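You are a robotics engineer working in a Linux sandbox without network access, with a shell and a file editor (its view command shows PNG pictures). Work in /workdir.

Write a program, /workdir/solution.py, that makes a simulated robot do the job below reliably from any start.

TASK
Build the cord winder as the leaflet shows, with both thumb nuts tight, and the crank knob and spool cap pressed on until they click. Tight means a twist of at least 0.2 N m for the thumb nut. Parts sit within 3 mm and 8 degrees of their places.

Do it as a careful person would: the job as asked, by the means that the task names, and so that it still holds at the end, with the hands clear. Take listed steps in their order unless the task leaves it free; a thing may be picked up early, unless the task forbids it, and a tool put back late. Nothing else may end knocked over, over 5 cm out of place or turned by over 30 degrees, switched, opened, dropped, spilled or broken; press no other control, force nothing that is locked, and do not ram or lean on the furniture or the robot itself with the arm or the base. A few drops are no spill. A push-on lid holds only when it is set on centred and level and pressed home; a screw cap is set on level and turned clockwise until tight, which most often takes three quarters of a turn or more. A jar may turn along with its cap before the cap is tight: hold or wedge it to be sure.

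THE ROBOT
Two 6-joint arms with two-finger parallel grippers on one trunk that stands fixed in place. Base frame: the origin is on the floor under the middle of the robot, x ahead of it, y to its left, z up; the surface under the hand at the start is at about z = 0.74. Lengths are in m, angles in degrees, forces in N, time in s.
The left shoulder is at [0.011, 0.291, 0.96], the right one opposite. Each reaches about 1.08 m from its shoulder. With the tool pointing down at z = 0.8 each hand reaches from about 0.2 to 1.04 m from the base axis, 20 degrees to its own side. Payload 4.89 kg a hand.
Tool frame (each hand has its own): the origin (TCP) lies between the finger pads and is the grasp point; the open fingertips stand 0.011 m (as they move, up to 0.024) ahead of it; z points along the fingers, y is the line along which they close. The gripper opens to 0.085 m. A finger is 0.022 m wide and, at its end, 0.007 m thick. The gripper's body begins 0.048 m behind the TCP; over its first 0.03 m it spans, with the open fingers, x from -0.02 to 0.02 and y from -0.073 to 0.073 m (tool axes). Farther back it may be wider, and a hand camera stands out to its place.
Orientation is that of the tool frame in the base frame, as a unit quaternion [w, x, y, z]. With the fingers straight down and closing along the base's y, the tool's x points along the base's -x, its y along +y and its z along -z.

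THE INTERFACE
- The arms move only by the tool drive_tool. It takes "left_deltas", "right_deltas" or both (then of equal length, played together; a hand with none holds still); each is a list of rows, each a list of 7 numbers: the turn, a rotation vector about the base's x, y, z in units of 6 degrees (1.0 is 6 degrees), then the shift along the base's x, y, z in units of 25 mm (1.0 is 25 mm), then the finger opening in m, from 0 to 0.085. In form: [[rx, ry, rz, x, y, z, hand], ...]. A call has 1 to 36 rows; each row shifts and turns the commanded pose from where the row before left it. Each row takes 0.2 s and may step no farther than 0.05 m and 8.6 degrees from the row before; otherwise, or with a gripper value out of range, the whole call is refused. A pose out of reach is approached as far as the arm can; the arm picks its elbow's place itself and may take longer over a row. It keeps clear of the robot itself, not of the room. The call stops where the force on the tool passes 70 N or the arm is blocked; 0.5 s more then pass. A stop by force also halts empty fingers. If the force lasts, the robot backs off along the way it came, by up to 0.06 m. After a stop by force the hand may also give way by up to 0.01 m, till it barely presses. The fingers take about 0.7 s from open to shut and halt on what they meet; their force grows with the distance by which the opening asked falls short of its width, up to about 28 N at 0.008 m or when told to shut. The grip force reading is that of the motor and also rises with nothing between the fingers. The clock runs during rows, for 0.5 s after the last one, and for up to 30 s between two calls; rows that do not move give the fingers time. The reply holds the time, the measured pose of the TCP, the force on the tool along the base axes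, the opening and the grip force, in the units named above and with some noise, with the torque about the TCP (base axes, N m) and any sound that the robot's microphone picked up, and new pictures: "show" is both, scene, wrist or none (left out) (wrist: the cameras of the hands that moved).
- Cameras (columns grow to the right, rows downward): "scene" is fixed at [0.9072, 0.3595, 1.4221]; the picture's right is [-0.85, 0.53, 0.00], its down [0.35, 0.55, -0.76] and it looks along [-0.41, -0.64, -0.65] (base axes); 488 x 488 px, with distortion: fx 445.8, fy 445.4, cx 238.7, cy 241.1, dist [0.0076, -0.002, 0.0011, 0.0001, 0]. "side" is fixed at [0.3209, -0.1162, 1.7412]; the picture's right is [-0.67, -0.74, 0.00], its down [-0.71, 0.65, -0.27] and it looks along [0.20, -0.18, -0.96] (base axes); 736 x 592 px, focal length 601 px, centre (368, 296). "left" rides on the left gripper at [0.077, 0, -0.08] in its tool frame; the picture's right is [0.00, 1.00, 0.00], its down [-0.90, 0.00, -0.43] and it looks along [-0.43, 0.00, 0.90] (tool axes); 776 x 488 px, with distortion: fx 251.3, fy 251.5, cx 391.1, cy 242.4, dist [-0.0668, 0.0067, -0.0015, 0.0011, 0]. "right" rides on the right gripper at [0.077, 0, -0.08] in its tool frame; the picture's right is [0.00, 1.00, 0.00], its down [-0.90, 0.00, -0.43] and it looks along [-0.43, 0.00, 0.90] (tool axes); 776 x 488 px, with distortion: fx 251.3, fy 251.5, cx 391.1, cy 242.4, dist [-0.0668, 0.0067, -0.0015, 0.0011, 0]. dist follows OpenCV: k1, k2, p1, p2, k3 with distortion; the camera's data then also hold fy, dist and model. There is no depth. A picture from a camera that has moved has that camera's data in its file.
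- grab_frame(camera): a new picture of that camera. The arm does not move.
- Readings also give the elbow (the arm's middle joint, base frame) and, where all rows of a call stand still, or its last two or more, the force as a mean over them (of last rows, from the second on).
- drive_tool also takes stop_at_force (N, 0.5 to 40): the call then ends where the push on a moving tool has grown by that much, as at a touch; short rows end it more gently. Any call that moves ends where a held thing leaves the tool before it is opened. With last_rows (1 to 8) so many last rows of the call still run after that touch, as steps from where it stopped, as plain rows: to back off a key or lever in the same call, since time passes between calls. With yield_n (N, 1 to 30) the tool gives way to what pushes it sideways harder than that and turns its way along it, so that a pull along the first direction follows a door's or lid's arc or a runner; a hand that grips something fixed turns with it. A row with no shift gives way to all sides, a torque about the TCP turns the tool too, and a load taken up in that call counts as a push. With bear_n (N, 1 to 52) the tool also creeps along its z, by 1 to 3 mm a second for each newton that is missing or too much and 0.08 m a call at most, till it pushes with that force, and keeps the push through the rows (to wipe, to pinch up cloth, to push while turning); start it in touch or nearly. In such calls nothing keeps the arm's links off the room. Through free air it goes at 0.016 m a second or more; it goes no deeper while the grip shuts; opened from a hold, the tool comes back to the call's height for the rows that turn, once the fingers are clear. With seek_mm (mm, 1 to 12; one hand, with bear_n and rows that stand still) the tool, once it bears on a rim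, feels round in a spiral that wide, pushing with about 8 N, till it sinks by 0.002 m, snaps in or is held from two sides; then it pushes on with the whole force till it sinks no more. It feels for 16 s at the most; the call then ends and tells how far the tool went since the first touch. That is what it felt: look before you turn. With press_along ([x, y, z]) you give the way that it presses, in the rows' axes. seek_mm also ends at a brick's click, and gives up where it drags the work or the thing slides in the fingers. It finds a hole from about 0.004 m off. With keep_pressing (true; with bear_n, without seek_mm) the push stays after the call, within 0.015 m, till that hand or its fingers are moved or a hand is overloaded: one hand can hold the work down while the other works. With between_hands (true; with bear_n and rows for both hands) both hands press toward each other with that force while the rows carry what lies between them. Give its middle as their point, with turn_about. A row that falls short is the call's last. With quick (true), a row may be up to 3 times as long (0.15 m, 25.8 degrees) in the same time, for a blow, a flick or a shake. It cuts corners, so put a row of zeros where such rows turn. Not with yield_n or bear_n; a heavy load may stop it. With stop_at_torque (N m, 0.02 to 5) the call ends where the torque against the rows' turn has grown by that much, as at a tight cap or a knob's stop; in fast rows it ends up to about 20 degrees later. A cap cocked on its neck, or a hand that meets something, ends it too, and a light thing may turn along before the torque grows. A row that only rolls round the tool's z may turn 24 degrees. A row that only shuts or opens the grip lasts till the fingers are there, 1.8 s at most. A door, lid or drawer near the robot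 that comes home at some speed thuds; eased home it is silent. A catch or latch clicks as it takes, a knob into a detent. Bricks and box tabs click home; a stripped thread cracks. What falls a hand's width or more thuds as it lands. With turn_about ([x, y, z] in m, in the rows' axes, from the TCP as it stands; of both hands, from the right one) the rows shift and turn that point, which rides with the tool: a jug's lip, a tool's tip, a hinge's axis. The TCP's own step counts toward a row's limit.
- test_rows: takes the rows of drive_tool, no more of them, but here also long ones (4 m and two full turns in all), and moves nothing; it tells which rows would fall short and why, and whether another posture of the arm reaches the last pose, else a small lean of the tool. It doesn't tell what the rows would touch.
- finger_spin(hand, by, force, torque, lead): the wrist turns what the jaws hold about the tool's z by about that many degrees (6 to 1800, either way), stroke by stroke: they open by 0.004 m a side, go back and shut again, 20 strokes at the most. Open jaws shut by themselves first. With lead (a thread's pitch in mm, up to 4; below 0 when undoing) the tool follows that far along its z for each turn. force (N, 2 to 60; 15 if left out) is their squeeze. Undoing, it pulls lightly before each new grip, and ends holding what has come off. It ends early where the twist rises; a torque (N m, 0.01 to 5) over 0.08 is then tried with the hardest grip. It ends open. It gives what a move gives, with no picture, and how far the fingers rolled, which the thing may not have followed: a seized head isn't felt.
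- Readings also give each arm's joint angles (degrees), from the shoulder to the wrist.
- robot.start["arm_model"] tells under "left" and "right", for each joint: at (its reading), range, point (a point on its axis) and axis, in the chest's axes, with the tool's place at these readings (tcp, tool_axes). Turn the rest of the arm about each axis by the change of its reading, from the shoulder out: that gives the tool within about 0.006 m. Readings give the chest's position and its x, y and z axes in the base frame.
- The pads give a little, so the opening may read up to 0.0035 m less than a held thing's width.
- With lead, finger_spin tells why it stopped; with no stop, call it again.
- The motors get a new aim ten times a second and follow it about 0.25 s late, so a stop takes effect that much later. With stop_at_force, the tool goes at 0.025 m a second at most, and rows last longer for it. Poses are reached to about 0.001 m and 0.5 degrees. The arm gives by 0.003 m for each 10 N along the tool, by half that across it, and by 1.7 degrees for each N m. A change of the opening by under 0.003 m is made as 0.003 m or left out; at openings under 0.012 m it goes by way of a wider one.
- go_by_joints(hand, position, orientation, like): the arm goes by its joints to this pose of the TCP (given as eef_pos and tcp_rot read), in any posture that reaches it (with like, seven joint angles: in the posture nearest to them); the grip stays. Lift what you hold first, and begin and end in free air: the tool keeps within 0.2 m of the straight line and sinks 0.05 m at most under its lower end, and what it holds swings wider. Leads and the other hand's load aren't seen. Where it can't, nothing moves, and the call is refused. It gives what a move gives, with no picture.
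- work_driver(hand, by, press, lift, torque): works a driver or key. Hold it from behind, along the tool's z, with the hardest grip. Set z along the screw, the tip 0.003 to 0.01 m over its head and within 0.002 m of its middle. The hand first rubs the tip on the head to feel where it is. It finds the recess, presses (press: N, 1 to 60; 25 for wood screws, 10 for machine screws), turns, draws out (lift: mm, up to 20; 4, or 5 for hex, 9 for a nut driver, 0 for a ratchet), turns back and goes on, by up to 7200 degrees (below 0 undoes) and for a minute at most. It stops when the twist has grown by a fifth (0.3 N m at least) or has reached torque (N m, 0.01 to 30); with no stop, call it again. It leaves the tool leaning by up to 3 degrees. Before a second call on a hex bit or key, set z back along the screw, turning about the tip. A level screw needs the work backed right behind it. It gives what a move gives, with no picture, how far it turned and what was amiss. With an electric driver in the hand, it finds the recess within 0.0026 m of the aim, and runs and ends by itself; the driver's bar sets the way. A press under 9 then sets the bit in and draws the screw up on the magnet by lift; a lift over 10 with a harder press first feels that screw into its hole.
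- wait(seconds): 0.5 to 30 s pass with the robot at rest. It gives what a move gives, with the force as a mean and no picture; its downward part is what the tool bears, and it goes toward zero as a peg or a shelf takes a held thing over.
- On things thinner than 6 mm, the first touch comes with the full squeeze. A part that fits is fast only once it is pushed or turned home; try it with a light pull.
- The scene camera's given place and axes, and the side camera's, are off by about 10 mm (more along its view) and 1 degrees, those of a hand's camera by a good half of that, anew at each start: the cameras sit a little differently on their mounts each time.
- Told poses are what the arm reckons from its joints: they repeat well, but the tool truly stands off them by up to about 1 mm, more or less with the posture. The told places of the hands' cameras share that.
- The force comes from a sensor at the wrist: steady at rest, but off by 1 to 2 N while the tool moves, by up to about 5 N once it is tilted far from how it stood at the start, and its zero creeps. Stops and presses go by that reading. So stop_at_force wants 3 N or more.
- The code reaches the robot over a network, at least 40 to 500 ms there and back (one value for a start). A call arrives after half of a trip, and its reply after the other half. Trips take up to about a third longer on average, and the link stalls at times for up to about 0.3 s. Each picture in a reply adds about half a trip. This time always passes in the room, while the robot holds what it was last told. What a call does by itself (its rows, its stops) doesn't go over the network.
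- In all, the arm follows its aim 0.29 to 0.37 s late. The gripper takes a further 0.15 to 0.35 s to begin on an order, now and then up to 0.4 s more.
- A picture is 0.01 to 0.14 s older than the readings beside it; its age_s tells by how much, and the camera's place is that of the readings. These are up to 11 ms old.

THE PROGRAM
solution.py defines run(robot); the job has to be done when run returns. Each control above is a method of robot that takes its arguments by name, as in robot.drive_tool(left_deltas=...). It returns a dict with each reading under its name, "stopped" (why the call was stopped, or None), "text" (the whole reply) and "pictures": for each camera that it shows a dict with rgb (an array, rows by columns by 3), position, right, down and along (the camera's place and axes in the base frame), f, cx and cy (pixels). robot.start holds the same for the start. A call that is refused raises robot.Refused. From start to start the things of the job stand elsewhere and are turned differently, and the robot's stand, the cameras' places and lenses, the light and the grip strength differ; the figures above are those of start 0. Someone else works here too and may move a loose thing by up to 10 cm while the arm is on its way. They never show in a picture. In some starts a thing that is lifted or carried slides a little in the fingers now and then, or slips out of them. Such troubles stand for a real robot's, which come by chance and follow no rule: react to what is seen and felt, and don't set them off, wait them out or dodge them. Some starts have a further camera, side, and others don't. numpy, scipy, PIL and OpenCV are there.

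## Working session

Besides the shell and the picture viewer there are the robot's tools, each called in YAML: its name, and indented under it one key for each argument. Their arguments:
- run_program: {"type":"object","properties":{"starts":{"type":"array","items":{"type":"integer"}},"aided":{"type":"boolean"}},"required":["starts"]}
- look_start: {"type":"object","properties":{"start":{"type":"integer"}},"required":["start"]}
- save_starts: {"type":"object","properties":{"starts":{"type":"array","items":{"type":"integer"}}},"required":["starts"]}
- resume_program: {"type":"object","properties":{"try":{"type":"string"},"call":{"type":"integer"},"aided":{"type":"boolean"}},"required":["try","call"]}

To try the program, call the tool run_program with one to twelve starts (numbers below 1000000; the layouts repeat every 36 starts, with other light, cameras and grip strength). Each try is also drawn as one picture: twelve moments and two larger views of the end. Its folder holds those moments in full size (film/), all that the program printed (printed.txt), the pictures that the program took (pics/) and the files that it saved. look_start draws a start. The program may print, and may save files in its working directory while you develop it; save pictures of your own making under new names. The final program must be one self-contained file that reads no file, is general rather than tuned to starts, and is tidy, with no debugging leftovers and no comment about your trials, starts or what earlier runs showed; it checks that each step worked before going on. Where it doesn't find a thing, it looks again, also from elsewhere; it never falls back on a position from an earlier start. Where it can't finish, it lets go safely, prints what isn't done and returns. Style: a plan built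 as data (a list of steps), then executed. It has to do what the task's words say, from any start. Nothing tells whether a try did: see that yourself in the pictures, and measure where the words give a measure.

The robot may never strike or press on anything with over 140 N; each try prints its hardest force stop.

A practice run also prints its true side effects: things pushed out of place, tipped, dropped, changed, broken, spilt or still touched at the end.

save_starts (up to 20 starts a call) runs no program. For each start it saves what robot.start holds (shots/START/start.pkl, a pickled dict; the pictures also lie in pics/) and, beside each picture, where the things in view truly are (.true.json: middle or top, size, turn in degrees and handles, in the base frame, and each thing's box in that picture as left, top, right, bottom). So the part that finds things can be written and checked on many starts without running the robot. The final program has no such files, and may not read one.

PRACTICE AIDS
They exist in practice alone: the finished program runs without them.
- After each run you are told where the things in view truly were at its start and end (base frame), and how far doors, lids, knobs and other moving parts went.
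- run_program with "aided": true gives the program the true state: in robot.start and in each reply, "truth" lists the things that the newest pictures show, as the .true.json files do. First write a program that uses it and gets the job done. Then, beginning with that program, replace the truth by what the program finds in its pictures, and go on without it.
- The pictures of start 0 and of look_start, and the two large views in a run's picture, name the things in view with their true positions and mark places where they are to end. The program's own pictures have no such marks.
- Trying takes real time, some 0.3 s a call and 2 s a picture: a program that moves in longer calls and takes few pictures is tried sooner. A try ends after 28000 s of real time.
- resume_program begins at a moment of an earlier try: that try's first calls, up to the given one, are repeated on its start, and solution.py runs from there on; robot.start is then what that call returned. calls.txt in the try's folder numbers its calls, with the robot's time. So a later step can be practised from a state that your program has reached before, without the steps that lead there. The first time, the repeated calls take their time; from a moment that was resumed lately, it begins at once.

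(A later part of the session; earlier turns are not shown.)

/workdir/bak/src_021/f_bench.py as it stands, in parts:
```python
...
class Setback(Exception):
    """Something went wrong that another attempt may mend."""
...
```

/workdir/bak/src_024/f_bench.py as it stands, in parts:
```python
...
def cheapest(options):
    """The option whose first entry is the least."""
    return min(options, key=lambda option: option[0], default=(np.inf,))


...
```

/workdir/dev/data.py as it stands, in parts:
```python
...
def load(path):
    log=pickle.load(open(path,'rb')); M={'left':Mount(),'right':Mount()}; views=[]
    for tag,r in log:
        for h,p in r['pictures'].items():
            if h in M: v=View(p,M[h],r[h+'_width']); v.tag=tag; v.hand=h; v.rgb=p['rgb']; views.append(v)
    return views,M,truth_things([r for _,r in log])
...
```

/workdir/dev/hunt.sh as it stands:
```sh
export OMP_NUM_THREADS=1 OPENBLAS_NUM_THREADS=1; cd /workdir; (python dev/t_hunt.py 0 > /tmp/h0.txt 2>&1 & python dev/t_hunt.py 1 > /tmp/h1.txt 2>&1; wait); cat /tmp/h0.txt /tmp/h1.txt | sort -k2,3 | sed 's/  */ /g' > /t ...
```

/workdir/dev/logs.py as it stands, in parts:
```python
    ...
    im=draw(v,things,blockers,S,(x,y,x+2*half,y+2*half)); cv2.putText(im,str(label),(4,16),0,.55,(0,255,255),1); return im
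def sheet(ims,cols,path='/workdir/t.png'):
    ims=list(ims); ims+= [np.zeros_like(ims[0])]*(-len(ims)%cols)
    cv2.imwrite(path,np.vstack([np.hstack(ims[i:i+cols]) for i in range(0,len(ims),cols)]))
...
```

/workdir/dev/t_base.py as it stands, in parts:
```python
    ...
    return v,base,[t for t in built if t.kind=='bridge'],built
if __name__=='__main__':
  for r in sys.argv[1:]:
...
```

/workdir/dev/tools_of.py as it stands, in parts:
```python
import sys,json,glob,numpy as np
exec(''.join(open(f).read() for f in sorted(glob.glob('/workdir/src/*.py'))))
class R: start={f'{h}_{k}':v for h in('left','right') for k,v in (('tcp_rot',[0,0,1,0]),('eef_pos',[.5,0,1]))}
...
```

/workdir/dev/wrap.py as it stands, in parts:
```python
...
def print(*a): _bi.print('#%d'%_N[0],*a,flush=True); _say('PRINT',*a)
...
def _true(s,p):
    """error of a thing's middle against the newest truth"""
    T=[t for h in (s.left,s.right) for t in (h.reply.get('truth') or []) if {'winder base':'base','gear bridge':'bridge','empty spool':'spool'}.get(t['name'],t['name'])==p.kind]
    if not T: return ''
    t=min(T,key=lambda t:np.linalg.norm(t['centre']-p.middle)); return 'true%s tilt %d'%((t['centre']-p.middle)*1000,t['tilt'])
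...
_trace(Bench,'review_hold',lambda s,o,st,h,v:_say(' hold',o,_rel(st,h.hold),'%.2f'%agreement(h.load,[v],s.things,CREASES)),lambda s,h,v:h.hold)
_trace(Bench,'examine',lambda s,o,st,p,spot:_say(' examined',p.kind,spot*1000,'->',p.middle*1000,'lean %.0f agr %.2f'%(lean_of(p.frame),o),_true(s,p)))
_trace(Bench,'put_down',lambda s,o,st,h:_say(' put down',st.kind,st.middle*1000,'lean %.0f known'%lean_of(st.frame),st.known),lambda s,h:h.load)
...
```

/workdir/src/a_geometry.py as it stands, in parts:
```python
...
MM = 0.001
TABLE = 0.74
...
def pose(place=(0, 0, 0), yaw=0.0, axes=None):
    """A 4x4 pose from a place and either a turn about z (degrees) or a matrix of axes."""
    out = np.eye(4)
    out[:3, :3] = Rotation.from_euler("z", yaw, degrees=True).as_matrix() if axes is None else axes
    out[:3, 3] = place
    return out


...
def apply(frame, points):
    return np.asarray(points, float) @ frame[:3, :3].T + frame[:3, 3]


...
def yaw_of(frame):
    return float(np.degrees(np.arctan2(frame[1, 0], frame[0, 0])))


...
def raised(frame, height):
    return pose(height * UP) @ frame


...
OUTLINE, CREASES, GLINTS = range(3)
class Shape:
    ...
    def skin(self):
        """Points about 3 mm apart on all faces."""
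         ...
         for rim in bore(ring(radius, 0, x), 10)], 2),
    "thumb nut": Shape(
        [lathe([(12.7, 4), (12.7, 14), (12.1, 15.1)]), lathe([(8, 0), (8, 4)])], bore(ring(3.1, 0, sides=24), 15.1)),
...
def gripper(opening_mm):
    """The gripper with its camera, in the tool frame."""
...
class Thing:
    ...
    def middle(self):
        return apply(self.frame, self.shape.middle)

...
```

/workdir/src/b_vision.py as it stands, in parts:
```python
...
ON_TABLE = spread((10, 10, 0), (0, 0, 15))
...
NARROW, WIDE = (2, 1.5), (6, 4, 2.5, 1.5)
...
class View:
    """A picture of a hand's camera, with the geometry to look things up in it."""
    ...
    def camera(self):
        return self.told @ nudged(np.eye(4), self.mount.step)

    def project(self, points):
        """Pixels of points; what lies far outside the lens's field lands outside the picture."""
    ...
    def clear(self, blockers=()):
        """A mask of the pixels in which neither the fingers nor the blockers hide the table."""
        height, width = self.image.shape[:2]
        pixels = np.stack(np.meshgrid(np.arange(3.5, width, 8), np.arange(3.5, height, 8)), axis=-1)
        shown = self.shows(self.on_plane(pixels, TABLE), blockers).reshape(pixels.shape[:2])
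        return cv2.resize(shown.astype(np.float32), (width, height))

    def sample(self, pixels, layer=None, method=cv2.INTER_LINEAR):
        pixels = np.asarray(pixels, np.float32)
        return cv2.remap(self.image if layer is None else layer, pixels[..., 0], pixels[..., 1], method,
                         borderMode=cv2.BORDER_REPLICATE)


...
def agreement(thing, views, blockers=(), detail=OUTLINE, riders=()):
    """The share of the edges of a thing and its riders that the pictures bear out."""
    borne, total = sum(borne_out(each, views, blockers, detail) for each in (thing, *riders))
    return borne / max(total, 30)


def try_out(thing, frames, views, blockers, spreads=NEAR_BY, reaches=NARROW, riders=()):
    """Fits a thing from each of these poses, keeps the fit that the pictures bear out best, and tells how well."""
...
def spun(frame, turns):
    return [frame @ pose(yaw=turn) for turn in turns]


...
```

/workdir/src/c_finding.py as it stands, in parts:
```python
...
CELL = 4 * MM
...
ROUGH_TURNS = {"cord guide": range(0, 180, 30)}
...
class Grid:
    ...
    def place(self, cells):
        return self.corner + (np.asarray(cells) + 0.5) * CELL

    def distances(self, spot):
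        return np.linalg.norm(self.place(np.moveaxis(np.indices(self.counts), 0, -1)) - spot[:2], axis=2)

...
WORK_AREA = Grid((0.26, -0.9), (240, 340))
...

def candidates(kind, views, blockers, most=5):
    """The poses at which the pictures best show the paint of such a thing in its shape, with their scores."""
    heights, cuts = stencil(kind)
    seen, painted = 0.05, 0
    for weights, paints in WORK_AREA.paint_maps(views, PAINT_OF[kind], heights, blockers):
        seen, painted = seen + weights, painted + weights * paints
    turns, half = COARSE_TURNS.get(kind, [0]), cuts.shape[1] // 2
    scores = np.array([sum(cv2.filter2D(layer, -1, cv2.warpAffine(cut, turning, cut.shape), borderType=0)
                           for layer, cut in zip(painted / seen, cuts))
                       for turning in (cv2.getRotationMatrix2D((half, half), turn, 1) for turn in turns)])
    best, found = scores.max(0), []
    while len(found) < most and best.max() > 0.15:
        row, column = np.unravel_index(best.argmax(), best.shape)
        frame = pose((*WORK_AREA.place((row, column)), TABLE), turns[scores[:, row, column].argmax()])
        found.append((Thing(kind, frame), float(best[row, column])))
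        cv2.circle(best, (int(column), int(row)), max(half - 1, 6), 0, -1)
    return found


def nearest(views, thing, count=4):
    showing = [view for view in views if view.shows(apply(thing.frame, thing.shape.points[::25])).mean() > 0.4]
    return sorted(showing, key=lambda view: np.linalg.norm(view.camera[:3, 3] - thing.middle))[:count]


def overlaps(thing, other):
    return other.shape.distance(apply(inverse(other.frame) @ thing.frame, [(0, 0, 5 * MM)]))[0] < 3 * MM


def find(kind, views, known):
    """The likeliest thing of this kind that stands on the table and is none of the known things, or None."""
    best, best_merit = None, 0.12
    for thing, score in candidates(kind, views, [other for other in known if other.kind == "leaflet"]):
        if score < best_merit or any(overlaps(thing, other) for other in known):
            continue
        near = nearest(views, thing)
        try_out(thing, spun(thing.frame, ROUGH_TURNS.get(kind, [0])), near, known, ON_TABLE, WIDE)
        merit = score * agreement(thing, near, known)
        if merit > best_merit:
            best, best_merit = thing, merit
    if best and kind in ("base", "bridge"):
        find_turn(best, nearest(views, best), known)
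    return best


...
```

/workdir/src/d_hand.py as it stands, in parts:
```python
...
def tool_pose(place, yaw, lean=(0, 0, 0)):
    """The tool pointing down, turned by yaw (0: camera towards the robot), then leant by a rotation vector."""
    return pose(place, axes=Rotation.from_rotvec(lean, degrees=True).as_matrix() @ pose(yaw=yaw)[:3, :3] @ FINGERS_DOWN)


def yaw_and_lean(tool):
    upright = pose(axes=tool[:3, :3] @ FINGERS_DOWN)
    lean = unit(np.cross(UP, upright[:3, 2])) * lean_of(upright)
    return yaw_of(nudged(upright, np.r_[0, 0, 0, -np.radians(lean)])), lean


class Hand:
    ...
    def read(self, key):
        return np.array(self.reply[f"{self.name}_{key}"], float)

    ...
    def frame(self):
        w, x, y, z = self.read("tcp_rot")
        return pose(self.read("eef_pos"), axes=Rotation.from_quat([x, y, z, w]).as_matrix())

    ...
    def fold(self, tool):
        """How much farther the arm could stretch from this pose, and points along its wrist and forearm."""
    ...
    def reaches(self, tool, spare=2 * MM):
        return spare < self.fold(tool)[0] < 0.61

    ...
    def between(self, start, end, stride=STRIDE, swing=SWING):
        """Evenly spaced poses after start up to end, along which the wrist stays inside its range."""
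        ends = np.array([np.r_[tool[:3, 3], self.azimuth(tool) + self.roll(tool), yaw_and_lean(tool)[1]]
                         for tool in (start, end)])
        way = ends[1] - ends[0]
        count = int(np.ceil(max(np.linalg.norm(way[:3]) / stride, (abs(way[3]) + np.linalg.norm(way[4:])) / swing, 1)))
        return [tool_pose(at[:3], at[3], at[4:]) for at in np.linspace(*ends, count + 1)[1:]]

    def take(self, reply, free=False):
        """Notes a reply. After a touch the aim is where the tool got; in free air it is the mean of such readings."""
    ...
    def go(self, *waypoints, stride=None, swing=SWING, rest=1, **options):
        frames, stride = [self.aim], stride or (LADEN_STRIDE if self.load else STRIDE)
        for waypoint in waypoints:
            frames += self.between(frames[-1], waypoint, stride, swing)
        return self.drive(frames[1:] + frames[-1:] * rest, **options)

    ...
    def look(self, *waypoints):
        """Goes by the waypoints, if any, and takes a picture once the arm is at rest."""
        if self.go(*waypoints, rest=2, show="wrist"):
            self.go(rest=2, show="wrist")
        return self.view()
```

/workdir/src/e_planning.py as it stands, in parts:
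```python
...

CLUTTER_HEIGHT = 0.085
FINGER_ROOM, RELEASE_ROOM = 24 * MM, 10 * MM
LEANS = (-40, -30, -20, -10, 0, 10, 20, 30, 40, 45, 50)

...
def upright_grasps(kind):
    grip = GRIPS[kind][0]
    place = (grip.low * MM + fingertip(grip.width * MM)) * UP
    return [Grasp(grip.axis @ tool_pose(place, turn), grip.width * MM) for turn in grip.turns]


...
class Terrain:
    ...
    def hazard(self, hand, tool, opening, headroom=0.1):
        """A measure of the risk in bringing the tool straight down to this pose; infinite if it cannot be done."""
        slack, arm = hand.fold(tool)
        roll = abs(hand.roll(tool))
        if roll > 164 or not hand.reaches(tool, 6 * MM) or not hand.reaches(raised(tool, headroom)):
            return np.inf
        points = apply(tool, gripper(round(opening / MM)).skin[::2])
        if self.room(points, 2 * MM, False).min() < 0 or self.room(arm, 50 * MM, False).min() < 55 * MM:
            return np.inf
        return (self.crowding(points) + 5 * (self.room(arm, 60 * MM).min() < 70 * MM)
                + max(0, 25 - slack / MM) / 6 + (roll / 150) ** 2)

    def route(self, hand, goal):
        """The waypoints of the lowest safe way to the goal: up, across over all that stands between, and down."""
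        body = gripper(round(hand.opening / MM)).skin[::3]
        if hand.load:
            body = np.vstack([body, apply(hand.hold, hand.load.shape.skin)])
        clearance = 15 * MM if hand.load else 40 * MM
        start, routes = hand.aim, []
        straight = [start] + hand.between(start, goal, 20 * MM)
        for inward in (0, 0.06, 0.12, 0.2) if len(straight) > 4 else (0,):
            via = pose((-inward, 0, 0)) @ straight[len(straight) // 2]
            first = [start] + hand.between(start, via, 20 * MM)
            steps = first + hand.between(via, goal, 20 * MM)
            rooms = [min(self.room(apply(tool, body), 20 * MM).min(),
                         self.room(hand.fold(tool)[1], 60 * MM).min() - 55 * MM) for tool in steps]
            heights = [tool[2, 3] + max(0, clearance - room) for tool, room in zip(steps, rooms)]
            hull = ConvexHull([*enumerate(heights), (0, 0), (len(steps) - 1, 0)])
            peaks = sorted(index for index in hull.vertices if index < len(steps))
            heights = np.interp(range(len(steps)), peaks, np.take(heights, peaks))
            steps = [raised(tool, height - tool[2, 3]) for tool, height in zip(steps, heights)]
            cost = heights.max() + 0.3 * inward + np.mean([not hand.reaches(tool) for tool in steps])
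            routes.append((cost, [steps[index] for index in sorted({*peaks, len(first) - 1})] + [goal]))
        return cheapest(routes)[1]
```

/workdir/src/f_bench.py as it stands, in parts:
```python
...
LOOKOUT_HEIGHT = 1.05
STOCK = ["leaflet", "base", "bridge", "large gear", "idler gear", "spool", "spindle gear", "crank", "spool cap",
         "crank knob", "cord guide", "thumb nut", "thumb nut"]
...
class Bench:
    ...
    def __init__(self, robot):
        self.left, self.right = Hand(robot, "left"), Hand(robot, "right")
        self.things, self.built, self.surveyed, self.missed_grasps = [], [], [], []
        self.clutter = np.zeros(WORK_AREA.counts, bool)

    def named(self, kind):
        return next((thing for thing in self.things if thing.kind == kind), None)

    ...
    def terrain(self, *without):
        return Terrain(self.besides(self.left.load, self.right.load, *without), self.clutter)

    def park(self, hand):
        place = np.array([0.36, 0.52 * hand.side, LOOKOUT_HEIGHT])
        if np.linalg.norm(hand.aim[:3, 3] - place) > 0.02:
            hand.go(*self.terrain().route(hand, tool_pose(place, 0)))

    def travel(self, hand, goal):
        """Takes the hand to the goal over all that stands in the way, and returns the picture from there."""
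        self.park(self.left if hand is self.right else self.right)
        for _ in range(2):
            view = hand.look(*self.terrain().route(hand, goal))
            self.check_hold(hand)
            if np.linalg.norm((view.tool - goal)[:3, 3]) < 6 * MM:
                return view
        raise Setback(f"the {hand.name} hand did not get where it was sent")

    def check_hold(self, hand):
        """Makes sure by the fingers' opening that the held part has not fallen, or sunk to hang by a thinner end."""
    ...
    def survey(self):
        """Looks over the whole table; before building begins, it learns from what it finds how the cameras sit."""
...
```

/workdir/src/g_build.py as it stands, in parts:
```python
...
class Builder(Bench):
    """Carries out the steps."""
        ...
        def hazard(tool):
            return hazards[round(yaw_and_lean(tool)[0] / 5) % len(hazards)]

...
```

```bash
cd /workdir && cat > dev/off.py <<'E'
"""offline survey from a run's own pictures"""
import sys,json,glob,numpy as np
exec(''.join(open(f).read() for f in sorted(glob.glob('/workdir/src/*.py'))))
np.set_printoptions(precision=3,suppress=True,linewidth=200)
class R: start={f'{h}_{k}':v for h in('left','right') for k,v in (('tcp_rot',[0,0,1,0]),('eef_pos',[.5,0,1]))}
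def pics(run_):
    out=[]
    for f in sorted(glob.glob(f'/workdir/runs/{run_}/pics/*.json'),key=lambda f:int(f.split('/')[-1].split('_')[0])):
        n=int(f.split('/')[-1].split('_')[0]);h=f.split('_')[-1][:-5]
        if h in('left','right') and n>0: out.append((n,h,f))
    return out
def view_of(b,h,f,w=0.085):
    p=json.load(open(f));p['rgb']=cv2.imread(f[:-4]+'png')[...,::-1].copy()
    return View(p,getattr(b,h).mount,w)
def surveyed(run_,skip=0):
    b=Builder(R);P=pics(run_)[skip:skip+10];views=[view_of(b,h,f) for n,h,f in P]
    b.overview=lambda:views
    b.survey();return b,views
def topmap(b,views,name,extra=None):
    G=WORK_AREA;pl=G.place(np.moveaxis(np.indices(G.counts*2),0,-1)/2-.25);pts=np.dstack([pl,np.full(pl.shape[:2],TABLE)])
    best=np.zeros(pl.shape[:2]);img=np.zeros(pl.shape[:2]+(3,))
    for v in views:
        px=v.project(pts);w=v.sample(px,v.clear())/((pts-v.camera[:3,3])**2).sum(2);m=w>best
        img[m]=v.sample(px)[m];best[m]=w[m]
    c=b.clutter.repeat(2,0).repeat(2,1);img[c^ndimage.binary_erosion(c)]=(255,0,255)
    img=cv2.resize(np.uint8(img)[::-1,::-1,::-1].copy(),None,fx=2,fy=2)
    for t in b.things:
        r,cc=(t.middle[:2]-G.corner)/CELL*4;cv2.putText(img,t.kind,(int(img.shape[1]-cc),int(img.shape[0]-r)),0,.45,(255,0,0),1)
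    cv2.imwrite(name,img)
if __name__=='__main__':
    b,views=surveyed(sys.argv[1])
    for t in b.things: print(t.kind,t.middle,'%.0f'%yaw_of(t.frame),'agr %.2f'%agreement(t,nearest(views,t),b.things))
    topmap(b,views,'/workdir/t.png')
    known=[t for t in b.things if t.kind!='thumb nut']
    for t,s in candidates('thumb nut',views,[b.named('leaflet')],12):
        p=t.middle;near=nearest(views,t);try_out(t,[t.frame],near,known,ON_TABLE,WIDE)
        print(p,'score %.2f agr %.2f'%(s,agreement(t,near,known)),len(near),[k.kind for k in known if overlaps(t,k)])
E
time python3 dev/off.py 029_start128
```

```text
leaflet [ 0.961 -0.28   0.873] -91 agr 0.35
base [ 0.69  -0.269  0.766] -90 agr 0.69
bridge [ 0.551 -0.274  0.745] 122 agr 0.86
large gear [0.841 0.097 0.758] 3 agr 0.50
idler gear [ 0.53  -0.109  0.745] 3 agr 0.51
spool [ 0.8  -0.32  0.76] -0 agr 0.75
spindle gear [ 0.762 -0.037  0.778] 6 agr 0.52
crank [ 0.793 -0.574  0.755] -42 agr 0.58
spool cap [ 0.74  -0.442  0.748] 1 agr 0.87
crank knob [ 0.776 -0.381  0.754] 0 agr 0.83
cord guide [ 0.676 -0.652  0.766] -29 agr 0.65
thumb nut [ 0.802 -0.104  0.748] -3 agr 0.70
thumb nut [0.956 0.257 0.748] -1 agr 0.39
[ 0.802 -0.106  0.748] score 0.67 agr 0.70 4 []
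[0.706 0.294 0.748] score 0.58 agr 0.22 4 []
[ 0.538 -0.118  0.748] score 0.42 agr 0.20 4 ['idler gear']
[0.95  0.254 0.748] score 0.39 agr 0.39 4 []
[0.95  0.226 0.748] score 0.37 agr 0.35 4 []
[ 0.522 -0.098  0.748] score 0.35 agr 0.20 4 ['idler gear']
[0.698 0.018 0.748] score 0.35 agr 0.67 4 []
[ 1.01  -0.506  0.748] score 0.34 agr 0.09 4 []
[ 1.054 -0.506  0.748] score 0.32 agr 0.12 4 []
[0.966 0.322 0.748] score 0.32 agr 0.19 4 []
[ 0.974 -0.506  0.748] score 0.32 agr 0.07 4 []
[0.95  0.198 0.748] score 0.32 agr 0.31 4 []
real	0m27.444s
user	0m43.473s
sys	0m0.344s
```

View /workdir/t.png

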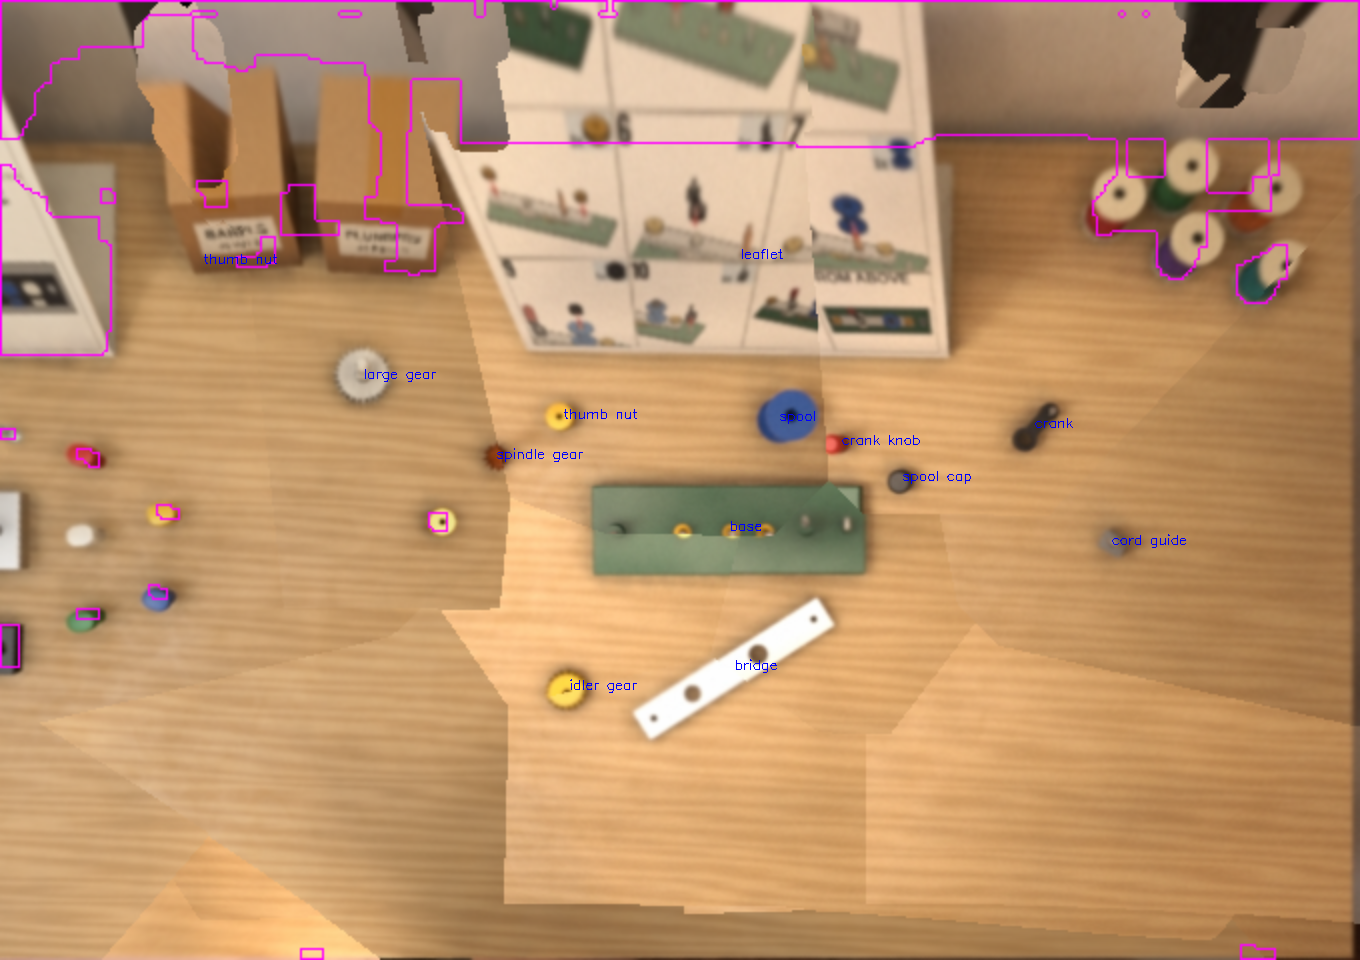

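```bash
cd /workdir && cat dev/t_plan.py; ls dev; ls shots/0 shots/0/pics; head -c 900 shots/0/pics/*side.true.json; ls runs | tr '\n' ' '
```

```text
# kinematic stand-in: runs the whole plan on a layout without vision, checking reach, roll and collisions
exec(open('/workdir/dev/logs.py').read())
import io,contextlib
from collections import Counter
def layout(n):
    T=[]
    for f in glob.glob('/workdir/shots/%d/pics/*.true.json'%n): T+=json.load(open(f))['things']
    th=truth_things([{'truth':T}]); cl=np.zeros(WORK_AREA.counts,bool)
    for f in ('/workdir/runs/005_start%d/stock.pkl'%n,'/workdir/dev/stock/%d.pkl'%n):
        if os.path.exists(f):
            s,cl=pickle.load(open(f,'rb')); return [Thing(k,fr) for k,fr in s],cl
    return th,cl
class FV:
    def __init__(s,t): s.tool=t
G=globals(); G['fit']=G['find_turn']=G['calibrate']=G['find']=lambda *a,**k:None; G['agreement']=lambda *a,**k:1
def _try(thing,frames,*a,**k):
    if len(frames)<20: thing.frame=frames[0]
    elif len(frames)==36: thing.frame=frames[16]
    else: return 0
    return 1
G['try_out']=_try
Hand.frame=property(lambda s:s.__dict__.get('aim',np.eye(4)))
def fake(n,change=None,steps=None,verbose=False):
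    things,cl=layout(n); start=pickle.load(open('/workdir/shots/%d/start.pkl'%n,'rb'))
    class Rb: pass
    Rb.start=start; b=Builder(Rb); b.things,b.clutter=things,cl; b.notes=[]; b.rows=0
    b.survey=lambda:None
    b.hunt=lambda p:(setattr(p,'known',CLOSELY),b.log.append('/hunt'))
    if change: change(b)
    def patch(h):
        h.aim=tool_pose((0.36,0.52*h.side,1.05),0) if h.side>0 else tool_pose((.69,-.36,1.05),0)
        def read(key):
            if key=='width': return h.grasp.width if h.load else h.fw
            return np.zeros(3)
        h.read=read; h.fw=0
        def drive(frames,**o):
            other=[t for t in b.things if t is not h.load]
            for f in frames[::-1]:
                b.rows+=1
                sl,arm=h.fold(f)
                if not 0<sl<.62: b.notes.append('%s reach %.0f %s'%(b.now,sl*1000,h.name))
                if abs(h.roll(f))>168: b.notes.append('%s roll'%b.now)
                body=apply(f,gripper(round(max(h.opening,h.grasp.width if h.load else h.fw)/MM)).skin[::7])
                if body[:,2].min()<TABLE: b.notes.append('%s hits table %.0f'%(b.now,(body[:,2].min()-TABLE)*1000))
                for t in other:
                    if np.linalg.norm(t.middle-f[:3,3])>t.shape.radius+(.5 if t.kind=="leaflet" else .16): continue
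                    if h.opening==0 and not h.load: continue
                    d=t.shape.distance(apply(inverse(t.frame),body)).min(); da=t.shape.distance(apply(inverse(t.frame),arm)).min()
                    if d<(1 if t.kind!='leaflet' else 8)*MM and t is not b.target: b.notes.append('%s hits %s %.0f'%(b.now,t.kind,d*1000))
                    if da<.058: b.notes.append('%s arm hits %s %.0f'%(b.now,t.kind,da*1000))
                    if h.load and t not in b.built and not o:
                        d=t.shape.distance(apply(inverse(t.frame)@f@h.hold,h.load.shape.skin[::9])).min()
                        if d<MM: b.notes.append('%s load hits %s %.0f'%(b.now,t.kind,d*1000))
            h.aim=frames[-1]
            if h.load: h.load.frame=h.aim@h.hold
            return 'torque' if 'stop_at_torque' in o else None
        h.drive=drive; h.view=lambda:FV(h.aim)
        def feel(depth,force=4,stride=0):
            if h.load and b.mode=='seat': drive([raised(h.aim,b.step.catch*MM-b.over_seat(b.step,h.load)[2])],x=1); h.clicked=b.step.kind=='spool cap'
            elif h.load and force<10: drive([raised(h.aim,max(TABLE-apply(h.load.frame,h.load.shape.corners)[:,2].min(),TABLE+.0002-apply(h.aim,gripper(round(h.grasp.width/MM)).corners)[:,2].min()))],x=1)
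            elif not h.load: drive([raised(h.aim,-.02)],x=1)
            return True
        h.feel_down=feel
        def roll_by(*st,**o):
            for turn,op in st:
                h.opening=op; drive([nudged(h.aim,np.radians([0,0,0,0,0,t])) for t in np.linspace(0,turn,6)])
            return 'x'
        h.roll_by=roll_by; h.take=lambda r:r
    patch(b.left); patch(b.right); b.target=None
    def wrapm(name,pre=None,post=None):
        f=getattr(b,name)
        def g(*a):
            if pre: pre(*a)
            o=f(*a)
            if post: post(o,*a)
            return o
        setattr(b,name,g)
    def pre_close(h,p,g):
        h.fw=g.width; b.target=p
        if g.drawback or p.kind=='base': b.log.append('%s/%s lean%d db%d'%(p.kind,h.name[0].upper(),np.linalg.norm(yaw_and_lean(p.frame@g.tool)[1]),g.drawback))
    wrapm('close_on',pre_close); wrapm('lower',lambda s:setattr(b,'mode','seat'),lambda o,s:setattr(b,'mode',''))
    wrapm('free_arc',None,lambda o,s:b.log.append('arc%d'%(o[0]-o[1])))
    rd=b.run_down; b.run_down=lambda s,m:rd(s,m)+2000
    base0=b.base.frame
    b.mode=''; b.log=[]
    out=io.StringIO(); t0=time.time()
    with contextlib.redirect_stdout(out):
        for step in steps or PLAN:
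            b.now,b.step=step.kind,step
            try: b.carry_out(step)
            except Impasse as e: b.notes.append('FAILED %s %s'%(step.kind,e)); break
    worst={}
    for x in b.notes:
        w=x.split(); key=' '.join(t for t in w if not t.lstrip('-').isdigit()); val=[int(t) for t in w if t.lstrip('-').isdigit()]
        worst[key]=min(worst.get(key,999),val[0] if val else 0)
    moved=rel(base0,b.base.frame)[[0,1,5]]
    print(n,len(things),'rows',b.rows,'%.0fs'%(time.time()-t0),b.log,worst or '',dict(Counter(out.getvalue().splitlines())) or '',moved if np.abs(moved).max()>1 else '',flush=True)
    return b
if __name__=='__main__':
    for n in map(int,sys.argv[1:]): fake(n)
base.pkl
base2.pkl
check028.py
data.py
dr.sh
drops.py
ex.py
exp1.py
exp2.py
exp3.py
exp4.py
exp5.py
exp6.py
exp7.py
exp_common.py
explore1.py
explore2.py
explore3.py
held.py
hunt.sh
labelled.py
labels.pkl
lg.sh
lib.py
logs.py
measure.py
measure2.py
measure_guide.py
off.py
reach.py
sm.py
sub.py
survey.py
t_base.py
t_calib.py
t_col.py
t_find.py
t_hunt.py
t_plan.py
t_slide.py
t_survey.py
tools_of.py
wrap.py
x_drop.py
x_here.py
x_stop.py
x_tight.py
yaws.py
shots/0:
pics
start.pkl

shots/0/pics:
000_left.json
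000_left.png
000_left.true.json
000_right.json
000_right.png
000_right.true.json
000_scene.json
000_scene.png
000_scene.true.json
000_side.json
000_side.png
000_side.true.json
{"time_s": 0.0, "things": [{"name": "winder base", "centre": [0.784, -0.299, 0.764], "size": [0.27, 0.09, 0.049], "yaw": -89.0, "tilt": 0, "foot_top_z": [0.74, 0.789], "box": [197, 133, 344, 261]}, {"name": "large gear", "centre": [0.496, -0.023, 0.758], "size": [0.056, 0.055, 0.036], "yaw": -17.0, "tilt": 0, "foot_top_z": [0.74, 0.776], "box": [236, 404, 272, 439]}, {"name": "idler gear", "centre": [0.676, -0.016, 0.745], "size": [0.044, 0.044, 0.01], "yaw": -44.0, "tilt": 0, "foot_top_z": [0.74, 0.75], "box": [169, 330, 196, 356]}, {"name": "spindle gear", "centre": [0.81, -0.112, 0.778], "size": [0.028, 0.028, 0.076], "yaw": 169.0, "tilt": 0, "foot_top_z": [0.74, 0.815], "box": [166, 235, 189, 260]}, {"name": "gear bridge", "centre": [0.53, -0.341, 0.745], "size": [0.216, 0.032, 0.01], "yaw": 47.0, "tilt": 0, "foot_top_z": [0.74, 0.75], "box": [322, 271, 448, 292]}, {"name": "crank", 003_start0 004_start0 005_start1 005_start14 005_start2 005_start21 005_start24 005_start25 005_start26 005_start28 005_start32 005_start33 005_start6 005_start9 006_start0 007_start0 008_start0 009_start0 010_start0 011_start0 012_start0 013_start0 014_start0 015_start1 015_start14 015_start16 015_start21 015_start22 015_start25 015_start26 015_start28 015_start3 015_start32 015_start6 015_start9 016_start0 016_start14 016_start22 016_start26 016_start28 016_start32 016_start6 016_start9 017_start14 017_start2 018_start14 019_start14 020_start14 022_start11 022_start13 022_start15 022_start18 022_start19 022_start20 022_start23 022_start7 023_start24 023_start27 023_start29 023_start30 023_start31 023_start33 023_start34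 023_start35 024_start30 025_start36 025_start37 025_start39 025_start42 025_start45 025_start50 025_start52 025_start57 026_start27 027_start108 027_start109 027_start110 027_start111 027_start112 027_start113 027_start114 027_start115 028_start116 028_start117 028_start118 028_start119 028_start120 028_start121 028_start122 028_start123 029_start124 029_start125 029_start126 029_start127 029_start128 029_start129 029_start130 029_start131 
```

```bash
cd /workdir && cat > dev/r130.py <<'E'
exec(open('/workdir/dev/off.py').read().split("if __name__")[0])
b,views=surveyed('029_start130')
topmap(b,views,'/workdir/t.png')
print(b.named('leaflet').frame[:3,3],yaw_of(b.named('leaflet').frame))
h=b.right;h.aim=tool_pose((.742,-.287,.87),71)
cap=b.named('spool cap');T=b.terrain()
for g in upright_grasps('spool cap'):
    tool=cap.frame@g.tool;hz=T.hazard(h,tool,g.opening)
    if hz<np.inf:
        h.opening=g.opening;r=T.route(h,raised(tool,.1))
        print('yaw %.0f hz %.1f'%(yaw_and_lean(tool)[0],hz),[(round(w[2,3],3),round(h.fold(w)[0]*1000)) for w in r])
E
python3 dev/r130.py
```

```text
[ 0.998 -0.237  0.74 ] -89.90334780272956
yaw -70 hz 18.5 [(np.float64(0.87), 215), (np.float64(0.929), 97), (np.float64(0.982), -23), (np.float64(0.866), 6)]
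```

```bash
cd /workdir && mkdir -p dev/sv && cat > dev/sv_collect.py <<'E'
import os
os.environ['OMP_NUM_THREADS']=os.environ['OPENBLAS_NUM_THREADS']='1'
exec(open('/workdir/dev/off.py').read().split("if __name__")[0])
import pickle
cv2.setNumThreads(1)
NAME={'winder base':'base','gear bridge':'bridge','empty spool':'spool'}
def truth(n):
    T={}
    for f in glob.glob('/workdir/shots/%d/pics/*.true.json'%(n%36)):
        for t in json.load(open(f))['things']: T[(NAME.get(t['name'],t['name']),round(t['centre'][0],2),round(t['centre'][1],2))]=np.array(t['centre'])
    return [(k[0],c) for k,c in T.items()]
if __name__=='__main__':
  for r in sys.argv[1:]:
    if os.path.exists(f'dev/sv/{r}.pkl'): continue
    P=pics(r)[:10]
    if [h for n,h,f in P]!=['left']*3+['right']*7: print(r,'skip');continue
    b,views=surveyed(r);T=truth(int(r.split('start')[1]));rec=[]
    for kind in sorted(set(STOCK)-{'leaflet','base','bridge'}):
        known=[t for t in b.things if STOCK.index(t.kind)<STOCK.index(kind)]
        for rank,(t,s) in enumerate([c for c in candidates(kind,views,[b.named('leaflet')],14) if not any(overlaps(c[0],k) for k in known)]):
            near=nearest(views,t);try_out(t,spun(t.frame,ROUGH_TURNS.get(kind,[0])),near,known,ON_TABLE,WIDE)
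            d=min([np.linalg.norm((c-t.middle)[:2]) for k,c in T if k==kind]+[9])
            rec.append(dict(kind=kind,rank=rank,score=s,agr=agreement(t,near,known),cre=agreement(t,near,known,CREASES),each=[agreement(t,[v],known) for v in near],d=d,at=t.middle))
    pickle.dump(dict(rec=rec,things=[(t.kind,t.frame) for t in b.things],clutter=b.clutter,mounts=(b.left.mount.step,b.right.mount.step),truth=T),open(f'dev/sv/{r}.pkl','wb'))
    print(r,len(b.things),[(t.kind,t.middle) for t in b.things if t.kind!='leaflet' and min([np.linalg.norm((c-t.middle)[:2]) for k,c in T if k==t.kind]+[9])>.008],flush=True)
E
L=$(ls runs | grep -E '^(029|028|027|025|023|022|015)_' | sort -r); echo $L | wc -w
(python3 dev/sv_collect.py $(echo "$L" | sed -n '1~2p') > dev/sv/a.log 2>&1 &) ; (python3 dev/sv_collect.py $(echo "$L" | sed -n '2~2p') > dev/sv/b.log 2>&1 &); sleep 200; cat dev/sv/*.log
```

```text
60
029_start131 13 []
029_start129 13 []
029_start127 13 []
029_start125 13 []
028_start123 13 []
029_start130 13 []
029_start128 13 [('thumb nut', array([0.956, 0.257, 0.748]))]
029_start126 13 []
029_start124 13 []
028_start122 13 []
```

```bash
cd /workdir && cp -r src bak/src_029
sleep 540; cat dev/sv/*.log | grep -v '13 \[\]'; cat dev/sv/*.log | wc -l
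```

```text
029_start128 13 [('thumb nut', array([0.956, 0.257, 0.748]))]
38
```

```bash
cd /workdir && sleep 330; cat dev/sv/*.log | grep -v '13 \[\]'; cat dev/sv/*.log | wc -l; cat > dev/sv_an.py <<'E'
import pickle,glob,numpy as np
from collections import defaultdict
np.set_printoptions(precision=2,suppress=True,linewidth=220)
D={f.split('/')[-1][:-4]:pickle.load(open(f,'rb')) for f in sorted(glob.glob('/workdir/dev/sv/*.pkl'))}
kinds=sorted({r['kind'] for d in D.values() for r in d['rec']})
merits={'s*a':lambda r:r['score']*r['agr'],'s^.5*a':lambda r:r['score']**.5*r['agr'],'s*a^2':lambda r:r['score']*r['agr']**2,'s*a^3':lambda r:r['score']*r['agr']**3,'s*cre^2':lambda r:r['score']*r['cre']**2,'s*a*med':lambda r:r['score']*r['agr']*np.median(r['each'] or [0]),'s*a*min':lambda r:r['score']*r['agr']*np.min(r['each'] or [0])}
for k in kinds:
    T=[(n,r) for n,d in D.items() for r in d['rec'] if r['kind']==k and r['d']<.006];F=[(n,r) for n,d in D.items() for r in d['rec'] if r['kind']==k and r['d']>.03]
    print(k,len(T),'rank max',max(r['rank'] for n,r in T),'true score',np.sort([r['score'] for n,r in T])[:4],'agr',np.sort([r['agr'] for n,r in T])[:4],'| false score',np.sort([r['score'] for n,r in F])[-3:],'agr',np.sort([r['agr'] for n,r in F])[-4:])
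    for name,m in merits.items():
        q=[]
        for n,d in D.items():
            t=sorted([m(r) for nn,r in T if nn==n]);f=[m(r) for nn,r in F if nn==n]
            need=2 if k=='thumb nut' else 1
            q.append((t[-need] if len(t)>=need else 0)/max(f+[1e-3]))
        p=2 if name in('s*a^2','s*cre^2','s*a*med','s*a*min') else 3 if name=='s*a^3' else 1
        print('    %-8s'%name,np.sort(q)[:5])
E
python3 dev/sv_an.py
```

```text
015_start9 skip
015_start32 skip
015_start28 skip
015_start25 skip
015_start21 skip
015_start14 skip
029_start128 13 [('thumb nut', array([0.956, 0.257, 0.748]))]
015_start6 skip
015_start3 skip
015_start26 skip
015_start22 skip
015_start16 skip
015_start1 skip
60
cord guide 48 rank max 0 true score [0.61 0.61 0.62 0.63] agr [0.56 0.56 0.57 0.59] | false score [0.61 0.61 0.62] agr [0.48 0.5  0.52 0.53]
    s*a      [1.67 1.69 1.76 1.76 1.81]
    s^.5*a   [1.45 1.45 1.57 1.6  1.68]
    s*a^2    [2.1  2.11 2.45 2.55 2.81]
    s*a^3    [2.62 2.66 3.32 3.71 3.87]
    s*cre^2  [0.98 1.83 2.   2.45 2.46]
    s*a*med  [2.1  2.12 2.29 2.46 2.99]
    s*a*min  [1.88 2.24 2.27 2.4  2.6 ]
crank 48 rank max 0 true score [0.66 0.67 0.69 0.69] agr [0.57 0.58 0.59 0.61] | false score [0.69 0.69 0.69] agr [0.43 0.45 0.45 0.46]
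    s*a      [1.97 2.06 2.23 2.25 2.33]
    s^.5*a   [1.73 1.77 1.91 1.93 1.95]
    s*a^2    [2.99 3.12 3.65 3.71 3.8 ]
    s*a^3    [4.53 4.73 5.64 6.12 6.47]
    s*cre^2  [2.91 2.93 3.3  3.51 3.73]
    s*a*med  [2.68 3.05 3.66 4.01 4.05]
    s*a*min  [1.47 3.03 3.05 4.15 4.18]
crank knob 48 rank max 0 true score [0.61 0.62 0.64 0.65] agr [0.67 0.73 0.74 0.78] | false score [0.65 0.65 0.66] agr [0.57 0.57 0.58 0.58]
    s*a      [1.21 1.45 1.54 1.55 1.56]
    s^.5*a   [1.21 1.44 1.49 1.5  1.51]
    s*a^2    [1.45 2.07 2.21 2.24 2.27]
    s*a^3    [1.74 2.97 3.14 3.26 3.31]
    s*cre^2  [1.58 2.06 2.15 2.26 2.34]
    s*a*med  [1.42 1.94 2.18 2.25 2.32]
    s*a*min  [1.39 1.46 2.12 2.21 2.32]
idler gear 48 rank max 1 true score [0.56 0.57 0.62 0.64] agr [0.48 0.5  0.5  0.51] | false score [0.63 0.64 0.64] agr [0.33 0.34 0.34 0.37]
    s*a      [2.81 2.96 2.98 3.07 3.07]
    s^.5*a   [2.21 2.44 2.5  2.57 2.57]
    s*a^2    [4.88 5.94 6.24 6.6  6.62]
    s*a^3    [ 7.99 10.68 11.48 12.23 12.83]
    s*cre^2  [7.1  7.17 7.24 7.75 8.29]
    s*a*med  [4.85 5.64 5.91 6.6  6.6 ]
    s*a*min  [4.67 6.36 6.42 6.59 6.99]
large gear 48 rank max 0 true score [0.67 0.67 0.74 0.74] agr [0.46 0.47 0.5  0.5 ] | false score [0.62 0.62 0.62] agr [0.29 0.29 0.32 0.35]
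    s*a      [3.39 3.44 3.53 3.59 3.62]
    s^.5*a   [2.56 2.58 2.67 2.68 2.68]
    s*a^2    [6.55 6.67 7.14 7.2  7.21]
    s*a^3    [12.13 12.45 13.44 13.53 14.72]
    s*cre^2  [6.72 6.88 7.31 7.66 7.69]
    s*a*med  [6.36 6.64 6.85 6.86 7.04]
    s*a*min  [6.86 7.01 7.29 7.55 7.81]
spindle gear 48 rank max 0 true score [0.51 0.57 0.58 0.6 ] agr [0.43 0.43 0.46 0.49] | false score [0.54 0.55 0.55] agr [0.32 0.35 0.36 0.36]
    s*a      [1.79 1.9  2.29 2.47 2.51]
    s^.5*a   [1.6  1.65 2.18 2.18 2.18]
    s*a^2    [2.55 2.73 4.75 4.75 4.77]
    s*a^3    [3.63 3.93 7.44 8.8  8.97]
    s*cre^2  [2.02 3.6  3.73 3.79 4.  ]
    s*a*med  [2.59 2.61 4.6  4.68 4.7 ]
    s*a*min  [0.26 2.26 2.27 3.68 3.88]
spool 48 rank max 0 true score [0.58 0.59 0.59 0.59] agr [0.66 0.68 0.69 0.7 ] | false score [0.28 0.28 0.29] agr [0.24 0.24 0.25 0.26]
    s*a      [7.   7.64 7.87 8.33 8.44]
    s^.5*a   [4.68 4.83 4.89 5.02 5.25]
    s*a^2    [21.89 23.29 23.9  25.19 27.61]
    s*a^3    [68.47 68.9  74.84 76.23 89.15]
    s*cre^2  [21.29 21.82 22.48 26.54 26.56]
    s*a*med  [21.75 22.58 24.2  24.29 27.07]
    s*a*min  [23.38 26.78 27.62 28.64 32.07]
spool cap 48 rank max 0 true score [0.6  0.74 0.75 0.76] agr [0.81 0.84 0.85 0.85] | false score [0.67 0.67 0.68] agr [0.42 0.43 0.43 0.44]
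    s*a      [2.26 2.3  2.77 2.96 3.04]
    s^.5*a   [2.14 2.15 2.41 2.67 2.74]
    s*a^2    [4.58 4.62 5.81 7.15 7.52]
    s*a^3    [ 9.25  9.3  12.17 16.84 17.29]
    s*cre^2  [3.97 4.14 4.2  5.1  5.18]
    s*a*med  [4.27 4.79 5.72 6.54 7.2 ]
    s*a*min  [5.44 5.5  7.06 8.1  8.13]
thumb nut 96 rank max 4 true score [0.35 0.45 0.49 0.5 ] agr [0.57 0.6  0.62 0.62] | false score [0.59 0.59 0.62] agr [0.45 0.46 0.46 0.48]
    s*a      [1.5  1.88 1.89 2.06 2.1 ]
    s^.5*a   [1.6  1.78 1.89 1.89 1.9 ]
    s*a^2    [2.57 3.15 3.56 3.58 3.62]
    s*a^3    [4.39 4.71 5.65 5.7  5.86]
    s*cre^2  [2.64 2.71 2.86 2.91 3.05]
    s*a*med  [2.7  3.41 3.57 3.61 3.66]
    s*a*min  [1.92 2.79 3.06 3.35 3.54]
```

```bash
cd /workdir && python3 - <<'E'
def sub(path,old,new):
    s=open(path).read(); assert s.count(old)==1,(path,old[:60],s.count(old)); open(path,'w').write(s.replace(old,new))
c,e,f,g='src/c_finding.py','src/e_planning.py','src/f_bench.py','src/g_build.py'
sub(c,'def candidates(kind, views, blockers, most=5):','def candidates(kind, views, blockers, most=14):')
sub(c,'best, best_merit = None, 0.12','best, best_merit = None, 0.03')
sub(c,'merit = score * agreement(thing, near, known)','merit = score * agreement(thing, near, known) ** 2')

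s=open(e).read(); i=s.index('    def route(self, hand, goal):')
s=s[:i]+'''    def lift(self, hand, tool, margin):
        """How far the tool must rise to pass over all within the margin; an empty hand clears unseen clutter too."""
        body = apply(tool, gripper(round(hand.opening / MM)).skin[::3])
        if hand.load:
            body = np.vstack([body, apply(tool @ hand.hold, hand.load.shape.skin)])
        room = min(self.room(body, margin).min(), self.room(hand.fold(tool)[1], 50 * MM + margin / 2).min() - 55 * MM)
        if hand.load:
            return max(0, 0.75 * margin - room)
        return max(0, 2 * margin - room, SAFE_HEIGHT - body[:, 2].min())

    def way_by(self, hand, via, goal, margin):
        """The share of a way over a point between that lies out of reach, its greatest height, and its waypoints."""
        first = [hand.aim] + hand.between(hand.aim, via, 20 * MM)
        steps = first + hand.between(via, goal, 20 * MM)
        heights = [tool[2, 3] + self.lift(hand, tool, margin) for tool in steps]
        hull = ConvexHull([*enumerate(heights), (0, 0), (len(steps) - 1, 0)])
        peaks = sorted(index for index in hull.vertices if index < len(steps))
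        heights = np.interp(range(len(steps)), peaks, np.take(heights, peaks))
        steps = [raised(tool, height - tool[2, 3]) for tool, height in zip(steps, heights)]
        waypoints = [steps[index] for index in sorted({*peaks, len(first) - 1})]
        return np.mean([not hand.reaches(tool) for tool in steps]), heights.max(), waypoints

    def route(self, hand, goal):
        """The waypoints of the lowest safe way to a point straight above the goal, closer by things if reach asks."""
        straight, routes = [hand.aim] + hand.between(hand.aim, goal, 20 * MM), []
        for margin in (20 * MM, 12 * MM, 6 * MM, 2 * MM):
            for inward in (0, 0.06, 0.12, 0.2) if len(straight) > 4 else (0,):
                via = pose((-inward, 0, 0)) @ straight[len(straight) // 2]
                beyond, height, waypoints = self.way_by(hand, via, goal, margin)
                routes.append(((beyond, height + 0.3 * inward), waypoints))
            if cheapest(routes)[0][0] == 0:
                break
        return cheapest(routes)[1]
'''
s=s.replace('CLUTTER_HEIGHT = 0.085\n','CLUTTER_HEIGHT = 0.085\nSAFE_HEIGHT = TABLE + CLUTTER_HEIGHT + 8 * MM\n')
s=s.replace('''        if roll > 164 or not hand.reaches(tool, 6 * MM) or not hand.reaches(raised(tool, headroom)):
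            return np.inf
''','''        if roll > 164 or not hand.reaches(tool, 6 * MM) or not hand.reaches(raised(tool, headroom)):
            return np.inf
''')
open(e,'w').write(s)

sub(f,'''        self.things, self.built, self.surveyed, self.missed_grasps = [], [], [], []
''','''        self.things, self.built, self.surveyed, self.missed_grasps = [], [], [], []
        self.hopes = {kind: np.ones(WORK_AREA.counts) for kind in STOCK}  # lower where it was sought in vain
''')
sub(f,'''        place = np.array([0.36, 0.52 * hand.side, LOOKOUT_HEIGHT])
        if np.linalg.norm(hand.aim[:3, 3] - place) > 0.02:
            hand.go(*self.terrain().route(hand, tool_pose(place, 0)))
''','''        goal = tool_pose((0.36, 0.52 * hand.side, LOOKOUT_HEIGHT), 0)
        if np.linalg.norm((hand.aim - goal)[:3, 3]) > 0.02:
            hand.go(*self.terrain().route(hand, goal), goal)
''')
sub(f,'''        for _ in range(2):
            view = hand.look(*self.terrain().route(hand, goal))
            self.check_hold(hand)
            if np.linalg.norm((view.tool - goal)[:3, 3]) < 6 * MM:
                return view
        raise Setback(f"the {hand.name} hand did not get where it was sent")
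''','''        unsafe = SAFE_HEIGHT - apply(goal, gripper(round(hand.opening / MM)).corners)[:, 2].min()
        for _ in range(2):
            way = self.terrain().route(hand, goal)
            if unsafe > 0 and not hand.load:
                if hand.go(*way, raised(goal, unsafe)):
                    continue
                way = self.sink(hand, goal)
            view = hand.look(*way, goal)
            self.check_hold(hand)
            if np.linalg.norm((view.tool - goal)[:3, 3]) < 6 * MM:
                return view
        raise Setback(f"the {hand.name} hand did not get where it was sent")

    def sink(self, hand, goal):
        """Lets the empty hand down by feel; whatever it meets counts as clutter from then on."""
        if hand.go(goal, stride=4 * MM, stop_at_force=6):
            self.clutter |= WORK_AREA.distances(goal[:3, 3]) < 0.06
            raise Setback(f"the {hand.name} hand met something on its way down")
        return []
''')
E
grep -n "route(" src/*.py
```

```text
src/e_planning.py:168:    def route(self, hand, goal):
src/f_bench.py:38:            hand.go(*self.terrain().route(hand, goal), goal)
src/f_bench.py:45:            way = self.terrain().route(hand, goal)
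```

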